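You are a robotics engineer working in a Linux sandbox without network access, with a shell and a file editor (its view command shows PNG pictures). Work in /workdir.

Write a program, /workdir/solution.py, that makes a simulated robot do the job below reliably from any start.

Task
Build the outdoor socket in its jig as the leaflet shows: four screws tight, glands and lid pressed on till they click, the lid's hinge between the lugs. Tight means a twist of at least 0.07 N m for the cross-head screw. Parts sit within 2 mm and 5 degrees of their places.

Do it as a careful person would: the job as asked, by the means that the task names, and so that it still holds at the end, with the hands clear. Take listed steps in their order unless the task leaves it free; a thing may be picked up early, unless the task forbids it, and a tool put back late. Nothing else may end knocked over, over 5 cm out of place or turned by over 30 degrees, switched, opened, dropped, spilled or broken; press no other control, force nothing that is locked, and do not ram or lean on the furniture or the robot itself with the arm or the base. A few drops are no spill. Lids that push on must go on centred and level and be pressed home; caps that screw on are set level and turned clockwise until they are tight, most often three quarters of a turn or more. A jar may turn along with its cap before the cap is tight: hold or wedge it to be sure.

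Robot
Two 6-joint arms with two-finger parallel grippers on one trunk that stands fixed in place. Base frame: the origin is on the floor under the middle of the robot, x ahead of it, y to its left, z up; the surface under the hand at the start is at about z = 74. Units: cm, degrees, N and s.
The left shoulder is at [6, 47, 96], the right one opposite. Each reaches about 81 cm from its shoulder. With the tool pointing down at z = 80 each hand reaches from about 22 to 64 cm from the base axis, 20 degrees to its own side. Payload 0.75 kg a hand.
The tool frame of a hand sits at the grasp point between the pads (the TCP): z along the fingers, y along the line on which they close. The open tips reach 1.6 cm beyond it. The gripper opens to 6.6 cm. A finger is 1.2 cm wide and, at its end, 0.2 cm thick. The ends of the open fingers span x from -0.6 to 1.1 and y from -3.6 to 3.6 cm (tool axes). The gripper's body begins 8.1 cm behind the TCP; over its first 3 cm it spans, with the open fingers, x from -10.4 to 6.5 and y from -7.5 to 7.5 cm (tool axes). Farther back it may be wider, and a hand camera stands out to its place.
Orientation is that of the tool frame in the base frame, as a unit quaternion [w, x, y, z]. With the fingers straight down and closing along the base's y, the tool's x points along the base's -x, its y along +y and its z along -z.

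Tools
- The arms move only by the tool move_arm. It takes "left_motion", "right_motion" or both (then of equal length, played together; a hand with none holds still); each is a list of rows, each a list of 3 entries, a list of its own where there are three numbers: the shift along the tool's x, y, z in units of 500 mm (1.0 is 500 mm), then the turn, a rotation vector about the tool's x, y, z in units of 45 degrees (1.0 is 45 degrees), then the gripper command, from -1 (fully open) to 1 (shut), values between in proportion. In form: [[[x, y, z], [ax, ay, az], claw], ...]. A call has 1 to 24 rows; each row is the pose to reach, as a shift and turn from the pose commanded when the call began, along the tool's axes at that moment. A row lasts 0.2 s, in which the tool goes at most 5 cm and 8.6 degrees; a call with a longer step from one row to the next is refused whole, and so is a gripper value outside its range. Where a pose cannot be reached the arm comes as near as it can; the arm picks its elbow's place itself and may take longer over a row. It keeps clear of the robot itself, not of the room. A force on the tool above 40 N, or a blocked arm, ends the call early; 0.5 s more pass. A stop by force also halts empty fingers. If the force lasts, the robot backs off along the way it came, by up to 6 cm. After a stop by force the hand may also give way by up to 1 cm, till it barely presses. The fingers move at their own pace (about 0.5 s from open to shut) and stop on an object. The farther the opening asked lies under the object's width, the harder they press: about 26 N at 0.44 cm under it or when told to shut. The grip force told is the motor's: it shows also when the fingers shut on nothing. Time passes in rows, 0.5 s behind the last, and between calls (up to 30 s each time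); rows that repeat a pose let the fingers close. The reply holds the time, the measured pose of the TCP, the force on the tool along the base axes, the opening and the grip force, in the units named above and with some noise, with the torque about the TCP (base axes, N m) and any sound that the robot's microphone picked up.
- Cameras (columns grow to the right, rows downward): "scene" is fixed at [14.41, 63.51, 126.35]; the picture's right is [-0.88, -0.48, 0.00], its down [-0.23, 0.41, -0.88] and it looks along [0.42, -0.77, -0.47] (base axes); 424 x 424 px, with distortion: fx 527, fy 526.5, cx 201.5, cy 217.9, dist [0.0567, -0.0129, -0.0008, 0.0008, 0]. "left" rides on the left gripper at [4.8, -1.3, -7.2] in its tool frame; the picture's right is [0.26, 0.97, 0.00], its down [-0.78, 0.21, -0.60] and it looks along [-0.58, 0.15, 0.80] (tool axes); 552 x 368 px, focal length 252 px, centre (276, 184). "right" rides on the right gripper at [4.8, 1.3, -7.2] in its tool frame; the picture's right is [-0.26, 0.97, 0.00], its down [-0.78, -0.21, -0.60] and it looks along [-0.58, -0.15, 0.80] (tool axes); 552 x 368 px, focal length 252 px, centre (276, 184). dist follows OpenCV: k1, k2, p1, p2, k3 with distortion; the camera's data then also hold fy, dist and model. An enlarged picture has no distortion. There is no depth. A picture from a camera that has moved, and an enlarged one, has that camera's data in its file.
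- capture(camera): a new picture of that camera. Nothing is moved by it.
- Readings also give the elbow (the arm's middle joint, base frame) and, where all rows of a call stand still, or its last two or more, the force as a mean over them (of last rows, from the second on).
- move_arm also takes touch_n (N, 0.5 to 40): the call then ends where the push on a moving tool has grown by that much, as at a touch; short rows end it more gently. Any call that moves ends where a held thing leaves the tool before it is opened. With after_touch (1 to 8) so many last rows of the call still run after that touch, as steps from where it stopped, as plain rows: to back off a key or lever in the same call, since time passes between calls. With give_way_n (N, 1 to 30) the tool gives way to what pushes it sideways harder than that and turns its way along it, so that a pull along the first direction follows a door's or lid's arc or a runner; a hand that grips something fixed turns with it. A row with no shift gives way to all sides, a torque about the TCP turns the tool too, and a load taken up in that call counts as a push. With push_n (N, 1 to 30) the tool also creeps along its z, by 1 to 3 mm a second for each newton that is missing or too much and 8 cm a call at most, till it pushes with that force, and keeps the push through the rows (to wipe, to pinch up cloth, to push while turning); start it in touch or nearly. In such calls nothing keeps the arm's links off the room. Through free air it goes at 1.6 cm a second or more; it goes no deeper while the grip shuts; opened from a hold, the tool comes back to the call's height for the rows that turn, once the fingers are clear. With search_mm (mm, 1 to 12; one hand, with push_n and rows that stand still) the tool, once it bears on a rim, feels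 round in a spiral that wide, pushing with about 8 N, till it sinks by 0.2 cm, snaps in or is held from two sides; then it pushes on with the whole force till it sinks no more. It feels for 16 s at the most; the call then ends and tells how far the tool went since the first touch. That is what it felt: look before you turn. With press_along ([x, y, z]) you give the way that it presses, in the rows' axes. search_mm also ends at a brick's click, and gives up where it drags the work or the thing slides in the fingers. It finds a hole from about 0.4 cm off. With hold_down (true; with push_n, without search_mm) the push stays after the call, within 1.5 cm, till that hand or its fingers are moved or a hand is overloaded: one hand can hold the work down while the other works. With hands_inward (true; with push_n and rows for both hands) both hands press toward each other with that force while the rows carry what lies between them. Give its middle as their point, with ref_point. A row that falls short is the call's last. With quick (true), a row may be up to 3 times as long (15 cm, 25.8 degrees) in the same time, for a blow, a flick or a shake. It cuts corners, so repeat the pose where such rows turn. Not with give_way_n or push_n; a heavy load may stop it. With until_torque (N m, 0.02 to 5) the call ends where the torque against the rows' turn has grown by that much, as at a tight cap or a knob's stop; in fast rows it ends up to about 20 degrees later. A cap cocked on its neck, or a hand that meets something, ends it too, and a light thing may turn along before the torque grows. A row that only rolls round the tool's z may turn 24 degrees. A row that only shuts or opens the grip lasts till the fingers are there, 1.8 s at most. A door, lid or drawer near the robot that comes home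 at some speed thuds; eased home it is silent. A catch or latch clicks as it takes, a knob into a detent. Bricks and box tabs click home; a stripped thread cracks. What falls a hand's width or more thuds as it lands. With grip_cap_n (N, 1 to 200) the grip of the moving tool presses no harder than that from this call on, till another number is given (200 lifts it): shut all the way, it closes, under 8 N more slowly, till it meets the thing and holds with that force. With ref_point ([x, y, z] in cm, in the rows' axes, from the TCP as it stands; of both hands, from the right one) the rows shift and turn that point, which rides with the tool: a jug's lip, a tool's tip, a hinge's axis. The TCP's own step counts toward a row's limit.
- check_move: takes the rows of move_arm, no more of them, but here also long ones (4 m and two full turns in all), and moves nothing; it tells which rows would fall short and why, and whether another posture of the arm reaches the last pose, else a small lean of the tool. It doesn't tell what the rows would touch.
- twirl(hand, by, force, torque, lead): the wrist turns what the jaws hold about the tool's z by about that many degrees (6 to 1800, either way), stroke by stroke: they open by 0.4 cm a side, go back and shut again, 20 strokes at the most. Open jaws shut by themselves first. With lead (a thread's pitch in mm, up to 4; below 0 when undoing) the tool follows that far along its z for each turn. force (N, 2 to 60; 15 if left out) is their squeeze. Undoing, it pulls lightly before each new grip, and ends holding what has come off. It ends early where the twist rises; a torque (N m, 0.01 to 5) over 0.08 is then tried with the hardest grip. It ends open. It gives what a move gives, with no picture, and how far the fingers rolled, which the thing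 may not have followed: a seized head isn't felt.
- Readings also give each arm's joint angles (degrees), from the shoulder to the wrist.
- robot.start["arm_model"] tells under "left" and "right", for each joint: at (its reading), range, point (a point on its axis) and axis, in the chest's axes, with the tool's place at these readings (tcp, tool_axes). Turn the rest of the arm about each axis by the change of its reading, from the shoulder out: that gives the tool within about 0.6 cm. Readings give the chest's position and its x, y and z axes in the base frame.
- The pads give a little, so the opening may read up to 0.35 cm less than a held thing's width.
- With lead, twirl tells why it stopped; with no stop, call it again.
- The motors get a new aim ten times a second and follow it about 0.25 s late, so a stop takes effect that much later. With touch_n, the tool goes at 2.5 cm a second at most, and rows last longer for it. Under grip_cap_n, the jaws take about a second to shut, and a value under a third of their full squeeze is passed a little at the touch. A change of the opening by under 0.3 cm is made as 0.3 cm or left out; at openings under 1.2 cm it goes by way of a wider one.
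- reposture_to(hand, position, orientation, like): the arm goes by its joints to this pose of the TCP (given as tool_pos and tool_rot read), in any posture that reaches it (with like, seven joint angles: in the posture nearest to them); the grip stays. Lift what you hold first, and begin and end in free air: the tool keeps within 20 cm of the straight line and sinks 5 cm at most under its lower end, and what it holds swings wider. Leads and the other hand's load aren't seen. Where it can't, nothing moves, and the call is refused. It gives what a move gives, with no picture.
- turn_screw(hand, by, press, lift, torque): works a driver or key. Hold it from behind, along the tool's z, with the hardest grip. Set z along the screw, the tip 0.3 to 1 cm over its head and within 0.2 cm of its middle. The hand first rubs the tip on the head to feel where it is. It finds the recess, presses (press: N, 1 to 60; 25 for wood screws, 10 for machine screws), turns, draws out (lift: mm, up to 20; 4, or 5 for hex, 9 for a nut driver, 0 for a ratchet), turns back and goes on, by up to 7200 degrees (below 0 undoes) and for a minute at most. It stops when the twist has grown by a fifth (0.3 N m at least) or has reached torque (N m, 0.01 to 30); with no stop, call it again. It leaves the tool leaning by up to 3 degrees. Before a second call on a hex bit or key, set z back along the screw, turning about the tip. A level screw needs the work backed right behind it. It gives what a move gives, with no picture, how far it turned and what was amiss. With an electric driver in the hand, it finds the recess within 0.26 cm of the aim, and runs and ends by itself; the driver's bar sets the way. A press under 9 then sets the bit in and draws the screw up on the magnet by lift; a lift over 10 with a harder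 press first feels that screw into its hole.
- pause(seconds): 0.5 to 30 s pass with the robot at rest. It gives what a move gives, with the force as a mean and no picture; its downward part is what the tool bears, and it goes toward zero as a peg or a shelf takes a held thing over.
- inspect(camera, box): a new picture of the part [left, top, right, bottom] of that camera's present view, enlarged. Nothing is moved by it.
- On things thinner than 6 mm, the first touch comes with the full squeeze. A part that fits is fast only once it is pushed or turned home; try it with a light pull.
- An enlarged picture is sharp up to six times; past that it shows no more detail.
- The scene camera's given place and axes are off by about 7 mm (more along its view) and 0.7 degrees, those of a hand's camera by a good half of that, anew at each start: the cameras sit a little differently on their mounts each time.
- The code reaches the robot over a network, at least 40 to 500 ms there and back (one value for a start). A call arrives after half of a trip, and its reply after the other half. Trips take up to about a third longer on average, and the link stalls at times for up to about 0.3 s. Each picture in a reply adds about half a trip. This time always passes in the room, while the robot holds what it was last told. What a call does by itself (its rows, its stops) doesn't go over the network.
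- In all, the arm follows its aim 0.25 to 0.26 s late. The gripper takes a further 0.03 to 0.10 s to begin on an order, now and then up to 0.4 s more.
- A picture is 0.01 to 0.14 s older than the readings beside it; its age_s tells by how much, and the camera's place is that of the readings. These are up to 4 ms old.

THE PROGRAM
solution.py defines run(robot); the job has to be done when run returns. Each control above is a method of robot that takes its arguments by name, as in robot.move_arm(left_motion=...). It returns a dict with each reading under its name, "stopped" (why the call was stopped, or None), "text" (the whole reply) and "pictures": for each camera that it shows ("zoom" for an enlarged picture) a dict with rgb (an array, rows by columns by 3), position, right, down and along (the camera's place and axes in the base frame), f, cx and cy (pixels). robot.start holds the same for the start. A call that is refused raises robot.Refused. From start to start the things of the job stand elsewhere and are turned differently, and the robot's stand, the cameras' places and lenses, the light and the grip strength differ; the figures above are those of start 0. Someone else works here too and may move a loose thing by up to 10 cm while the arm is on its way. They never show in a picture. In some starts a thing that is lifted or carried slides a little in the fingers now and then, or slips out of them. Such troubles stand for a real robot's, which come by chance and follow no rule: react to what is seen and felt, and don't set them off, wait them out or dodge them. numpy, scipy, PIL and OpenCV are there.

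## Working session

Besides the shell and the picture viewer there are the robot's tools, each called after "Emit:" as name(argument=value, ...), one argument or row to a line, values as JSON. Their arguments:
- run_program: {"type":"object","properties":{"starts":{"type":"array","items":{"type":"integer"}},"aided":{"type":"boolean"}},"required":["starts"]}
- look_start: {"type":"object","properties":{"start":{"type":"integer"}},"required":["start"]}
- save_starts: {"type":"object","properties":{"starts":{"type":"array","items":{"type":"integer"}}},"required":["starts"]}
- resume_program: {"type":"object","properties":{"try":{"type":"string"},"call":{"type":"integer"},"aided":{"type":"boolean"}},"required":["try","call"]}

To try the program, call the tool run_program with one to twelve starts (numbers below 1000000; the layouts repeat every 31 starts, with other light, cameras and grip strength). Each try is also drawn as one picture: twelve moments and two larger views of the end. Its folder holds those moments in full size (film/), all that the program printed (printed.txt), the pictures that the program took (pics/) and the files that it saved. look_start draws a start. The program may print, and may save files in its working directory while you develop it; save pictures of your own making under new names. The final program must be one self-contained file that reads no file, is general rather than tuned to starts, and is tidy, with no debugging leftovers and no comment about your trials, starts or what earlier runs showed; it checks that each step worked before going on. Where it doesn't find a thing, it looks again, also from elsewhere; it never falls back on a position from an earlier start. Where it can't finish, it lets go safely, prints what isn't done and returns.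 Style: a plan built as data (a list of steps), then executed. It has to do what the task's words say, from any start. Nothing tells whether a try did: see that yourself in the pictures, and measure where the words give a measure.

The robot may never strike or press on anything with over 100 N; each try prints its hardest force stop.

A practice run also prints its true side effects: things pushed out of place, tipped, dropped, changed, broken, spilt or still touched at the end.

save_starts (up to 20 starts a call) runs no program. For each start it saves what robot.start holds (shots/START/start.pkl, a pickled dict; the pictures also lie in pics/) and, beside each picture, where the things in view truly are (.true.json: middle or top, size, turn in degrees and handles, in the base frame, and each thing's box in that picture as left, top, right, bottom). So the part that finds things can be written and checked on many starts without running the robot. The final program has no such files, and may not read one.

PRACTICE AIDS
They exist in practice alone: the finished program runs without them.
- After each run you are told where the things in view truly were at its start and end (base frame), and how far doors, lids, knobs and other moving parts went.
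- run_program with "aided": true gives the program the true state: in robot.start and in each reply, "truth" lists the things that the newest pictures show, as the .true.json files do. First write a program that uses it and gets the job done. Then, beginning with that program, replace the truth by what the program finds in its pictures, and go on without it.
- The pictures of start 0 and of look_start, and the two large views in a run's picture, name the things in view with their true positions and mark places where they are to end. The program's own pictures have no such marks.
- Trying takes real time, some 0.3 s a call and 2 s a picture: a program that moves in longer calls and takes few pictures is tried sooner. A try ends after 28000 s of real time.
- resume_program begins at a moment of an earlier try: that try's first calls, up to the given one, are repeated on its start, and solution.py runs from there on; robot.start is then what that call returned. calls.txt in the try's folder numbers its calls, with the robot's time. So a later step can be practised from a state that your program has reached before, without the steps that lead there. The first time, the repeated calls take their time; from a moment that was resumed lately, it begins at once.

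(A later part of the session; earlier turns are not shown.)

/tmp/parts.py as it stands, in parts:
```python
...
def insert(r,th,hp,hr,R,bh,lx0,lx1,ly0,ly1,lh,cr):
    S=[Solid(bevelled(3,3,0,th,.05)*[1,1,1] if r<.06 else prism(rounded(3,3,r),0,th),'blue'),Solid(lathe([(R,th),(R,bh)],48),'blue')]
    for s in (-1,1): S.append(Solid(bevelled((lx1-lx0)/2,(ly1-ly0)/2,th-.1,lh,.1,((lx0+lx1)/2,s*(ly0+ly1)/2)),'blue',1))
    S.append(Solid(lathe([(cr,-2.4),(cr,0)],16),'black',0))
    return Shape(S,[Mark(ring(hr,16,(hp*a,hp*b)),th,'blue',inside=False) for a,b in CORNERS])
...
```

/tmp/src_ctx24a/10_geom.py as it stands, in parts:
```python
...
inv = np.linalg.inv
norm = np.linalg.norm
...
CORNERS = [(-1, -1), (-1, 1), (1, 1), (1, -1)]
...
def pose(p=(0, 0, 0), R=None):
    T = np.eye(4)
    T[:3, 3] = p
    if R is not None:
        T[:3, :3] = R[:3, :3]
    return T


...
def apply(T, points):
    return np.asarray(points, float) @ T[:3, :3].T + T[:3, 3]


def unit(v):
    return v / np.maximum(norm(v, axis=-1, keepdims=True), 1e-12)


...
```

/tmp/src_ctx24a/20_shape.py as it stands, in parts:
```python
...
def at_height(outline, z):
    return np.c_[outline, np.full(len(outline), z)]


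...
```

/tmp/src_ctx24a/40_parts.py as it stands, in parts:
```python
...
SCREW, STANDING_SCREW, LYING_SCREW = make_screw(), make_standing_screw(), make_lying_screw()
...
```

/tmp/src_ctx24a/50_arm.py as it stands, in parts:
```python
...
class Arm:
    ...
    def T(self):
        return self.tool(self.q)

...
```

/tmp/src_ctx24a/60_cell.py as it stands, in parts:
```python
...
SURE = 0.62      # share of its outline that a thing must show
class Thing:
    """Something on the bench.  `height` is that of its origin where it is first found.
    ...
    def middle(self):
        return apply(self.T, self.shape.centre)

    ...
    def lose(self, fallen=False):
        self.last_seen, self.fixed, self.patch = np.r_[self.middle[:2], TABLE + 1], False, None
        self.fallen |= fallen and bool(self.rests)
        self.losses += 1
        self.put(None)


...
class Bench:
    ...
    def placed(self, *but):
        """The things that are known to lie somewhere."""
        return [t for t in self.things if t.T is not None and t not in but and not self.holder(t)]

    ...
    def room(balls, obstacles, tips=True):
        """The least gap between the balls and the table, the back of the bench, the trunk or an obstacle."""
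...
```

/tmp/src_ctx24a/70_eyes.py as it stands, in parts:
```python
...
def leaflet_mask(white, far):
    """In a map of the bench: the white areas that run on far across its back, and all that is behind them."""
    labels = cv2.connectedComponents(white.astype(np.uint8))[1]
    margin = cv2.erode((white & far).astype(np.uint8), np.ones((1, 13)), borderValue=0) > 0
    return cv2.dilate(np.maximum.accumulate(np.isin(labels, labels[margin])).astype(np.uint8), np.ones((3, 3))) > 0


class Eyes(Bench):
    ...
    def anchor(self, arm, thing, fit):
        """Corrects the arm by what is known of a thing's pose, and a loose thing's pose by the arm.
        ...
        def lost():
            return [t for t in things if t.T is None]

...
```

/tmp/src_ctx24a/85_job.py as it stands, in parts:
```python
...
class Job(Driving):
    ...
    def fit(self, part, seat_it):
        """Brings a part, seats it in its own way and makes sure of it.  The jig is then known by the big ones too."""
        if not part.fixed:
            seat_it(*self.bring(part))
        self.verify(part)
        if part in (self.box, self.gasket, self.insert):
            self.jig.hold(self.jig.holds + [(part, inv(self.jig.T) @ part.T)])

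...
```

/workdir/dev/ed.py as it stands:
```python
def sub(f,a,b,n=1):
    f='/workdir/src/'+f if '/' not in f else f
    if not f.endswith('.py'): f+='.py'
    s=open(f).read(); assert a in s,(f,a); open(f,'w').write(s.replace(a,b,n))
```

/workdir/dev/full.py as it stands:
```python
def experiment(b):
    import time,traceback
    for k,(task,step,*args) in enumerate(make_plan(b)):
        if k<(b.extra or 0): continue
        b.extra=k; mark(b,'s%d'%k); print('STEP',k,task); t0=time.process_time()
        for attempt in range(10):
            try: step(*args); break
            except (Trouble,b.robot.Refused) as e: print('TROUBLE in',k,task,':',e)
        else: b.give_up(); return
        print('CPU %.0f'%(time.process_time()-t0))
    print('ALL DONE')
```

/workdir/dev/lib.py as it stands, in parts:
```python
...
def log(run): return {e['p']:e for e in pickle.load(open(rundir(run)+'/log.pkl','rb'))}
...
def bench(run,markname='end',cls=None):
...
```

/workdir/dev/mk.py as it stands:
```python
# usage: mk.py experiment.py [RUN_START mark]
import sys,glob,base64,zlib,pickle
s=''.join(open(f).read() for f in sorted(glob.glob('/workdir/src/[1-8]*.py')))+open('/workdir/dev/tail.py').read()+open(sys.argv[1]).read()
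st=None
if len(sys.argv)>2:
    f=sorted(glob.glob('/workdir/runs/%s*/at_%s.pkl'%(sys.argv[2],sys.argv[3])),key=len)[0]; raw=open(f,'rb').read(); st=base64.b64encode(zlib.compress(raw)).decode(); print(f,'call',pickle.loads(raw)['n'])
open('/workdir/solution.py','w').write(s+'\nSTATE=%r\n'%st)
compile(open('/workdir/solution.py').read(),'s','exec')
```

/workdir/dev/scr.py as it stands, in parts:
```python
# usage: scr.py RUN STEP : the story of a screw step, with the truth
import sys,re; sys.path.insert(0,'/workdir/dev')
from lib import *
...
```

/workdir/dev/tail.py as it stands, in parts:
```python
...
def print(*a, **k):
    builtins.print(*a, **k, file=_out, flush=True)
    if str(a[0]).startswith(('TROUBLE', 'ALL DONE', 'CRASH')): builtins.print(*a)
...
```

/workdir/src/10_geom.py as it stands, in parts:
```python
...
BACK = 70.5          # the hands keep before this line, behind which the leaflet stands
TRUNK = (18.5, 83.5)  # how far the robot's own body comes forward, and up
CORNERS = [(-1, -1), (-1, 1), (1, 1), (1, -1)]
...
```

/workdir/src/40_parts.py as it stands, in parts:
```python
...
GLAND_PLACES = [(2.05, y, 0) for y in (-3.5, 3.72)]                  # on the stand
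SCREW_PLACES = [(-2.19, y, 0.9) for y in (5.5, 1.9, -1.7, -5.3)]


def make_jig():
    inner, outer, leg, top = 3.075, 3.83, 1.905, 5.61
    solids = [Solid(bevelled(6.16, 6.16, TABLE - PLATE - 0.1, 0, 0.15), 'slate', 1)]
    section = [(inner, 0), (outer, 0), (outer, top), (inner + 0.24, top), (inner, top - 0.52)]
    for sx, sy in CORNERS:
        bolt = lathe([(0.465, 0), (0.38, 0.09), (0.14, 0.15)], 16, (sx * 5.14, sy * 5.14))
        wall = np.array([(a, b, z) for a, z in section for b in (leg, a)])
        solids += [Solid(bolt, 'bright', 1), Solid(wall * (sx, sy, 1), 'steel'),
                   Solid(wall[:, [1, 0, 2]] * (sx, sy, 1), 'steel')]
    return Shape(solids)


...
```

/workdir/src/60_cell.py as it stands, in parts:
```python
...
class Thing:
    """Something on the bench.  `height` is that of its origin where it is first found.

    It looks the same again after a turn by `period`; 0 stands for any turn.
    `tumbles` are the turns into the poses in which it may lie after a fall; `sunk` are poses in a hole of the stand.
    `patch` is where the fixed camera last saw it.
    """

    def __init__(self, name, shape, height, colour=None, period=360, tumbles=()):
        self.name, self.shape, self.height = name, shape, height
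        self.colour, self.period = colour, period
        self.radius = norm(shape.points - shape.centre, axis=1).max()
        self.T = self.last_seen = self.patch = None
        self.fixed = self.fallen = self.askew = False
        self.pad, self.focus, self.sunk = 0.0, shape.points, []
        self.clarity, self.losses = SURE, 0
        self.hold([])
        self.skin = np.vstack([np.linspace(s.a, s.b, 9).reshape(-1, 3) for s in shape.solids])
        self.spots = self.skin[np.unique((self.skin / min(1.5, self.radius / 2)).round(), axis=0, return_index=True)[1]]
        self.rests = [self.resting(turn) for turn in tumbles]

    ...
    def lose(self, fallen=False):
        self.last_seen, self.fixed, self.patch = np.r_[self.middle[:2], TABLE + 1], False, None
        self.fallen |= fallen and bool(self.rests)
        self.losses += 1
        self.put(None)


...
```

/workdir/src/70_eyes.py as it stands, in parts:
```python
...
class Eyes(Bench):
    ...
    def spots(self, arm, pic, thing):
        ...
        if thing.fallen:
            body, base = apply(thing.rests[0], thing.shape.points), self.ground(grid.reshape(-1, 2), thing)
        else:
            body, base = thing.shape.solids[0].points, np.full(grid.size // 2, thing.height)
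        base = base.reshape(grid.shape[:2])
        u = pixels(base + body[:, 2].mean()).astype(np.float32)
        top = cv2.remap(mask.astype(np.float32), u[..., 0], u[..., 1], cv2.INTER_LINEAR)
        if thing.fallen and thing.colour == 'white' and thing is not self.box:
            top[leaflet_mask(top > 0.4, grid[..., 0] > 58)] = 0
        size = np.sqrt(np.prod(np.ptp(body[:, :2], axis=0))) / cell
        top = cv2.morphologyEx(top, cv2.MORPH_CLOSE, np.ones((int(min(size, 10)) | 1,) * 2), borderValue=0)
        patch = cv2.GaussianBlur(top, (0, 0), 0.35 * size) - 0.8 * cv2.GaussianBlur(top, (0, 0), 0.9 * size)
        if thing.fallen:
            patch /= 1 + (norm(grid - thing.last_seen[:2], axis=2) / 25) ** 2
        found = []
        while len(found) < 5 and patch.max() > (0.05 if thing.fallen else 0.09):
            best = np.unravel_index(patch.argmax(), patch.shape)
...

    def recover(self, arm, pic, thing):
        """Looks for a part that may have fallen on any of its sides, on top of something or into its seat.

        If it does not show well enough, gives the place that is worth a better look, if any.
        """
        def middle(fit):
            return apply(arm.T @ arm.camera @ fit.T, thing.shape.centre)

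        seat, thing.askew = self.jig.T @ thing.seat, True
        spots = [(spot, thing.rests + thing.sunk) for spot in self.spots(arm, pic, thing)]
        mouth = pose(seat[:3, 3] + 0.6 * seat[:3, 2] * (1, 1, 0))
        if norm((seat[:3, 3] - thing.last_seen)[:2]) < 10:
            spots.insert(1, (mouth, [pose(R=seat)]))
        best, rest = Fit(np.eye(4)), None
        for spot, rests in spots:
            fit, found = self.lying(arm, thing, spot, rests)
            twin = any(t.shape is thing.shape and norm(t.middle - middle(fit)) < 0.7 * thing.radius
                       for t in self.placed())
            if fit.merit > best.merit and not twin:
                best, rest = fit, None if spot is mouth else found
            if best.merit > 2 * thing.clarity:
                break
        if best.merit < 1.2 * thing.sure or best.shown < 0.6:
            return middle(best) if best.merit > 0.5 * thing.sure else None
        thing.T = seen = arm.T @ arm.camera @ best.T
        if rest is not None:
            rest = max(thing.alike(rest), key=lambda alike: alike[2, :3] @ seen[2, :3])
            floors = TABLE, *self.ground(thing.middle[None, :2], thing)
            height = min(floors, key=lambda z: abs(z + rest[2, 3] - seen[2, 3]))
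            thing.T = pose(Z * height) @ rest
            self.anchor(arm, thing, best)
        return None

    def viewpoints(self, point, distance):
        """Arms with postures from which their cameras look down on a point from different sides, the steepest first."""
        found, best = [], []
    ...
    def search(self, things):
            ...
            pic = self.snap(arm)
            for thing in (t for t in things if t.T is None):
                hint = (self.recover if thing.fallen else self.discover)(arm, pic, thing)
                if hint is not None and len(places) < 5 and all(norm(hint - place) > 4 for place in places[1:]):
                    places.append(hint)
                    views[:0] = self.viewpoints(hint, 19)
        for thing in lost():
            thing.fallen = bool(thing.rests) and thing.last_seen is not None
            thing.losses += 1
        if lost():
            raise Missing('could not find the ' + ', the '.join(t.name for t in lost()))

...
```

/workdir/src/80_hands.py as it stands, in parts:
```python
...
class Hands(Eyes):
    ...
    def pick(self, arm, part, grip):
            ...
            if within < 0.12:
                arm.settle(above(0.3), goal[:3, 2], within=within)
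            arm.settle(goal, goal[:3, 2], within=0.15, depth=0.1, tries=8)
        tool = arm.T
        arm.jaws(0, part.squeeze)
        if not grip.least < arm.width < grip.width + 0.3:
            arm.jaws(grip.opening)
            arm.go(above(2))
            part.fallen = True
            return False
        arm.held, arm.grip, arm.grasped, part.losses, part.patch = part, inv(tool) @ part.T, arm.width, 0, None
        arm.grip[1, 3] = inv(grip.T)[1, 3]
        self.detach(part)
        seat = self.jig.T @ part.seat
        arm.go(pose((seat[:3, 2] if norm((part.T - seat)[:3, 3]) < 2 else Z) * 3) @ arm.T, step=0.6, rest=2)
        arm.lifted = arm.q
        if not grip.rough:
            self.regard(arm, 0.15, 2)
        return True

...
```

```bash
cd /workdir && export OMP_NUM_THREADS=1 OPENBLAS_NUM_THREADS=1 && cat > /tmp/ed1.py <<'E'
import sys; sys.path.insert(0,'/workdir/dev')
from ed import sub
sub('10_geom',"TRUNK = (","SIDE = 38.0          # beyond this on either hand lie other people's workplaces\nTRUNK = (")
sub('40_parts',"SCREW_PLACES = [(-2.19, y, 0.9) for y in (5.5, 1.9, -1.7, -5.3)]\n","SCREW_PLACES = [(-2.19, y, 0.9) for y in (5.5, 1.9, -1.7, -5.3)]\nBOLT = 5.14          # the jig's bolts lie this far off both axes\n")
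sub('40_parts',"(sx * 5.14, sy * 5.14)","(sx * BOLT, sy * BOLT)")
sub('70_eyes',"top[leaflet_mask(top > 0.4, grid[..., 0] > 58)] = 0","top[leaflet_mask(top > 0.4, grid[..., 0] > 58) | (np.abs(grid[..., 1]) > SIDE)] = 0")
sub('70_eyes','''    def recover(self, arm, pic, thing):''','''    def credit(self, arm, thing, T):
        """How far to believe a sighting at T: not if it is a like thing or a bolt, less where a screw was not before."""
        def behind(point, other):
            return norm(np.cross(unit(apply(T, point) - eye), other - eye)) < 0.6 * thing.radius

        eye, centre = (arm.T @ arm.camera)[:3, 3], thing.shape.centre
        if any(behind(p, apply(t.T, p)) for t in self.placed() if t.shape is thing.shape for p in (0 * Z, centre)):
            return 0.0
        if thing not in self.screws:
            return 1.0
        bolts = apply(self.jig.T, at_height(BOLT * np.array(CORNERS), 0.1))
        return 0.7 ** sum(behind(centre, p) for p in thing.blanks) * all(not behind(0 * Z, p) for p in bolts)

    def supported(self, arm, thing, T):
        """The pose T moved along the line of sight to where the thing bears on something."""
        def gap(distance):
            points = apply(T, thing.skin) + distance * sight
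            return self.room(np.c_[points, np.zeros(len(points))], self.placed(thing))

        sight = unit((T - arm.T @ arm.camera)[:3, 3])
        distances = np.arange(-3, 3, 0.1)
        sunk = np.array([gap(d) < -0.1 for d in distances])
        return pose(sight * min(distances[1:][sunk[1:] & ~sunk[:-1]], key=abs, default=0)) @ T

    def recover(self, arm, pic, thing):''')
sub('70_eyes','''            twin = any(t.shape is thing.shape and norm(t.middle - middle(fit)) < 0.7 * thing.radius
                       for t in self.placed())
            if fit.merit > best.merit and not twin:''','''            fit.merit *= self.credit(arm, thing, arm.T @ arm.camera @ fit.T)
            if fit.merit > best.merit:''')
sub('70_eyes','''            self.anchor(arm, thing, best)
        return None
''','''            self.anchor(arm, thing, best)
        elif thing in self.screws:
            thing.T = self.supported(arm, thing, seen)
        return None
''')
sub('70_eyes','''            thing.losses += 1
        if lost():''','''            thing.losses, thing.blanks = thing.losses + 1, []
        if lost():''')
sub('60_cell',"self.clarity, self.losses = SURE, 0","self.clarity, self.losses, self.blanks = SURE, 0, []")
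sub('60_cell',"    `patch` is where the fixed camera last saw it.\n","    `patch` is where the fixed camera last saw it; `blanks` are places where it was thought to be and then lost.\n")
sub('60_cell','''        self.fallen |= fallen and bool(self.rests)
        self.losses += 1
''','''        self.fallen |= fallen and bool(self.rests)
        self.losses, self.blanks = self.losses + 1, self.blanks + [self.middle] * (not fallen)
''')
sub('80_hands','''            part.fallen = True
            return False
        arm.held, arm.grip, arm.grasped, part.losses, part.patch = part, inv(tool) @ part.T, arm.width, 0, None
''','''            if part in self.screws and part.askew:
                part.lose()
            part.fallen = True
            return False
        arm.held, arm.grip, arm.grasped = part, inv(tool) @ part.T, arm.width
        part.losses, part.blanks, part.patch = 0, [], None
''')
E
python3 /tmp/ed1.py; grep -n "lose(" src/*.py | cut -c1-140; grep -n "def distance" -A14 src/20_shape.py; grep -n "CORNERS =" src/*.py; cat dev/stress.py | head -60
```

```text
src/50_arm.py:249:                lost.lose(fallen=True)
src/60_cell.py:77:    def lose(self, fallen=False):
src/70_eyes.py:397:                part.lose()
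src/80_hands.py:132:            carrier.lose()
src/80_hands.py:137:            self.carrier(part).lose()
src/80_hands.py:167:                part.lose()
src/80_hands.py:202:            part.lose()
src/83_driver.py:109:        part.lose()
src/83_driver.py:132:                part.lose()
src/83_driver.py:141:                part.lose()
src/85_job.py:56:                    part.lose()
src/85_job.py:90:            part.lose()
src/85_job.py:188:            part.lose(fallen=True)
src/85_job.py:276:        strip.lose()
140:    def distance(self, points):
141-        """How far outside the points are (a lower bound near corners; below 0 inside)."""
142-        height = self.planes[:, :3] @ points.T.astype(np.float32) + self.planes[:, 3:]
143-        return np.maximum.reduceat(height, self.first).min(0)
144-
src/10_geom.py:26:CORNERS = [(-1, -1), (-1, 1), (1, 1), (1, -1)]
# drops parts on purpose, to try the recovery.  Header: SEED, MOST, ODDS, LATE (share of drops that come over the seat), UPTO, CAP
class Capped(Exception): pass
def experiment(b):
    import time,traceback,collections
    rng=np.random.default_rng(int(abs(b.robot.start['left_wrist_force'][0])*1000+b.robot.start['left_tool_pos'][0]*100+b.robot.start['right_tool_pos'][2]*1e4)+SEED)
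    drops=collections.Counter(); _send=Arm.send; _pick=Hands.pick; _bring=Job.bring; began=[0]
    kind=lambda part: part.name.split()[-1] if 'screw' not in part.name else 'screw'
    def pick(self,arm,part,grip):
        arm.fuse=None
        r=_pick(self,arm,part,grip)
        if r and drops[part.name]<MOST and rng.random()<ODDS.get(kind(part),0):
            arm.fuse=int(rng.integers(0,22))
        return r
    def drop(self,aims,k,**o):
        part,claw,self.fuse=self.held,self.claw,None; drops[part.name]+=1
        _send(self,aims[:k+1],0)
        self.held=None; self.claw=float(np.clip(1-2*(self.width+0.7)/OPEN,-1,1))
        print('DROP',part.name,(self.T@self.grip)[:3,3])
        _send(self,aims[k:k+4],1); self.claw=claw; _send(self,[self.aim],3)
        part.T=self.T@self.grip; part.lose(True); raise Slipped('dropped '+part.name)
    def bring(self,part):
        arm,grip,seat=r=_bring(self,part)
        if drops[part.name]<MOST and rng.random()<LATE.get(kind(part),0):
            d=SPREAD.get(kind(part),3); T=pose(np.r_[rng.uniform(-d,d,2),rng.uniform(1.5,4)])@arm.T@arm.grip@turned(rng.uniform(-1,1,3)*(10,10,20))@inv(arm.grip)
            if arm.solve(T,arm.q) is not None: arm.go(T,rest=2)
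            drop(arm,[arm.aim]*4,0)
        return r
    def send(self,aims,rest=1,**o):
        if b.robot.n-began[0]>CAP: raise Capped()
        if self.held and self.held is not b.driver and getattr(self,'fuse',None) is not None and len(aims)>1:
            if self.fuse<len(aims): drop(self,aims,self.fuse)
            self.fuse-=len(aims)
        return _send(self,aims,rest,**o)
    Arm.send=send; Hands.pick=pick; Job.bring=bring
    for k,(task,step,*args) in enumerate(make_plan(b)):
        if k<(b.extra or 0) or 13<=k<=17 or k>UPTO: continue
        b.extra=k; mark(b,'s%d'%k); print('STEP',k,task); t0=time.process_time(); began[0]=b.robot.n
        for attempt in range(10):
            try: step(*args); break
            except (Trouble,b.robot.Refused) as e: print('TROUBLE in' if 'dropped' not in str(e) else 'trouble in',k,task,':',e)
            except Capped: print('TROUBLE: capped in',k); return
            if time.process_time()-t0>CAP*1.5: print('TROUBLE: slow in',k); return
        else: print('TROUBLE: gave up; drops',sum(drops.values())); return
        print('CPU %.0f'%(time.process_time()-t0))
    print('ALL DONE; drops',sum(drops.values()))
```

```bash
cd /workdir && export OMP_NUM_THREADS=1 OPENBLAS_NUM_THREADS=1 && python3 dev/clean.py && cat > /tmp/t.py <<'E'
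import sys,re; sys.path.insert(0,'/workdir/dev')
from lib import *
Thing.blanks=[]
b=bench('085_start330','s12'); L=log('085_start330')
for p in (177,188,190,193):
    e=L[p]; arm=b.right if p in (177,193) else b.left
    W=e['cam']@e['T']
    class A: T=e['cam']; camera=np.eye(4)
    S=b.supported(A,b.screws[3],W)
    print(p,apply(W,SCREW.centre).round(2),apply(S,SCREW.centre).round(2),b.credit(A,b.screws[3],W), b.jig.T[:3,3].round(2))
b=bench('085_start331','s10'); L=log('085_start331')
for p in (209,240,243,232):
    e=L[p]
    W=e['cam']@e['T']
    class A: T=e['cam']; camera=np.eye(4)
    S=b.supported(A,b.screws[1],W)
    print(p,apply(W,SCREW.centre).round(2),apply(S,SCREW.centre).round(2),b.credit(A,b.screws[1],W), b.jig.T[:3,3].round(2))
E
python3 /tmp/t.py
```

```text
attrs never read set()
globals never read []
2632 lines; over 120: 1 prints 3
177 [48.14 -6.56 81.34] [48.12 -6.64 81.73] 1.0 [50.65 -4.83 75.4 ]
188 [47.88 -6.29 82.69] [47.87 -6.46 81.81] 1.0 [50.65 -4.83 75.4 ]
190 [48.13 -6.13 83.38] [48.11 -6.45 81.71] 1.0 [50.65 -4.83 75.4 ]
193 [47.7  -6.76 82.27] [47.99 -6.62 81.77] 1.0 [50.65 -4.83 75.4 ]
209 [55.89 -4.27 76.43] [55.95 -4.25 76.24] 1.0 [50.75 -4.86 75.4 ]
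240 [46.12  0.19 75.19] [46.23 -0.06 76.15] 0.0 [50.75 -4.86 75.4 ]
243 [46.38  0.35 75.26] [46.43  0.22 76.15] 0.0 [50.75 -4.86 75.4 ]
232 [52.15 -2.02 81.66] [51.95 -1.9  81.85] 0.0 [50.75 -4.86 75.4 ]
```

```bash
cd /workdir && export OMP_NUM_THREADS=1 OPENBLAS_NUM_THREADS=1 && python3 - <<'E'
import sys; sys.path.insert(0,'/workdir/dev')
from ed import sub
sub('70_eyes','"""How far to believe a sighting at T: not if it is a like thing or a bolt, less where a screw was not before."""','"""How far to believe a sighting at T: not if it is a like thing or a bolt, less if it has misled before."""')
E
python3 dev/clean.py; python3 dev/mk.py dev/full.py
```

```text
attrs never read set()
globals never read []
2632 lines; over 120: 0 prints 3
```

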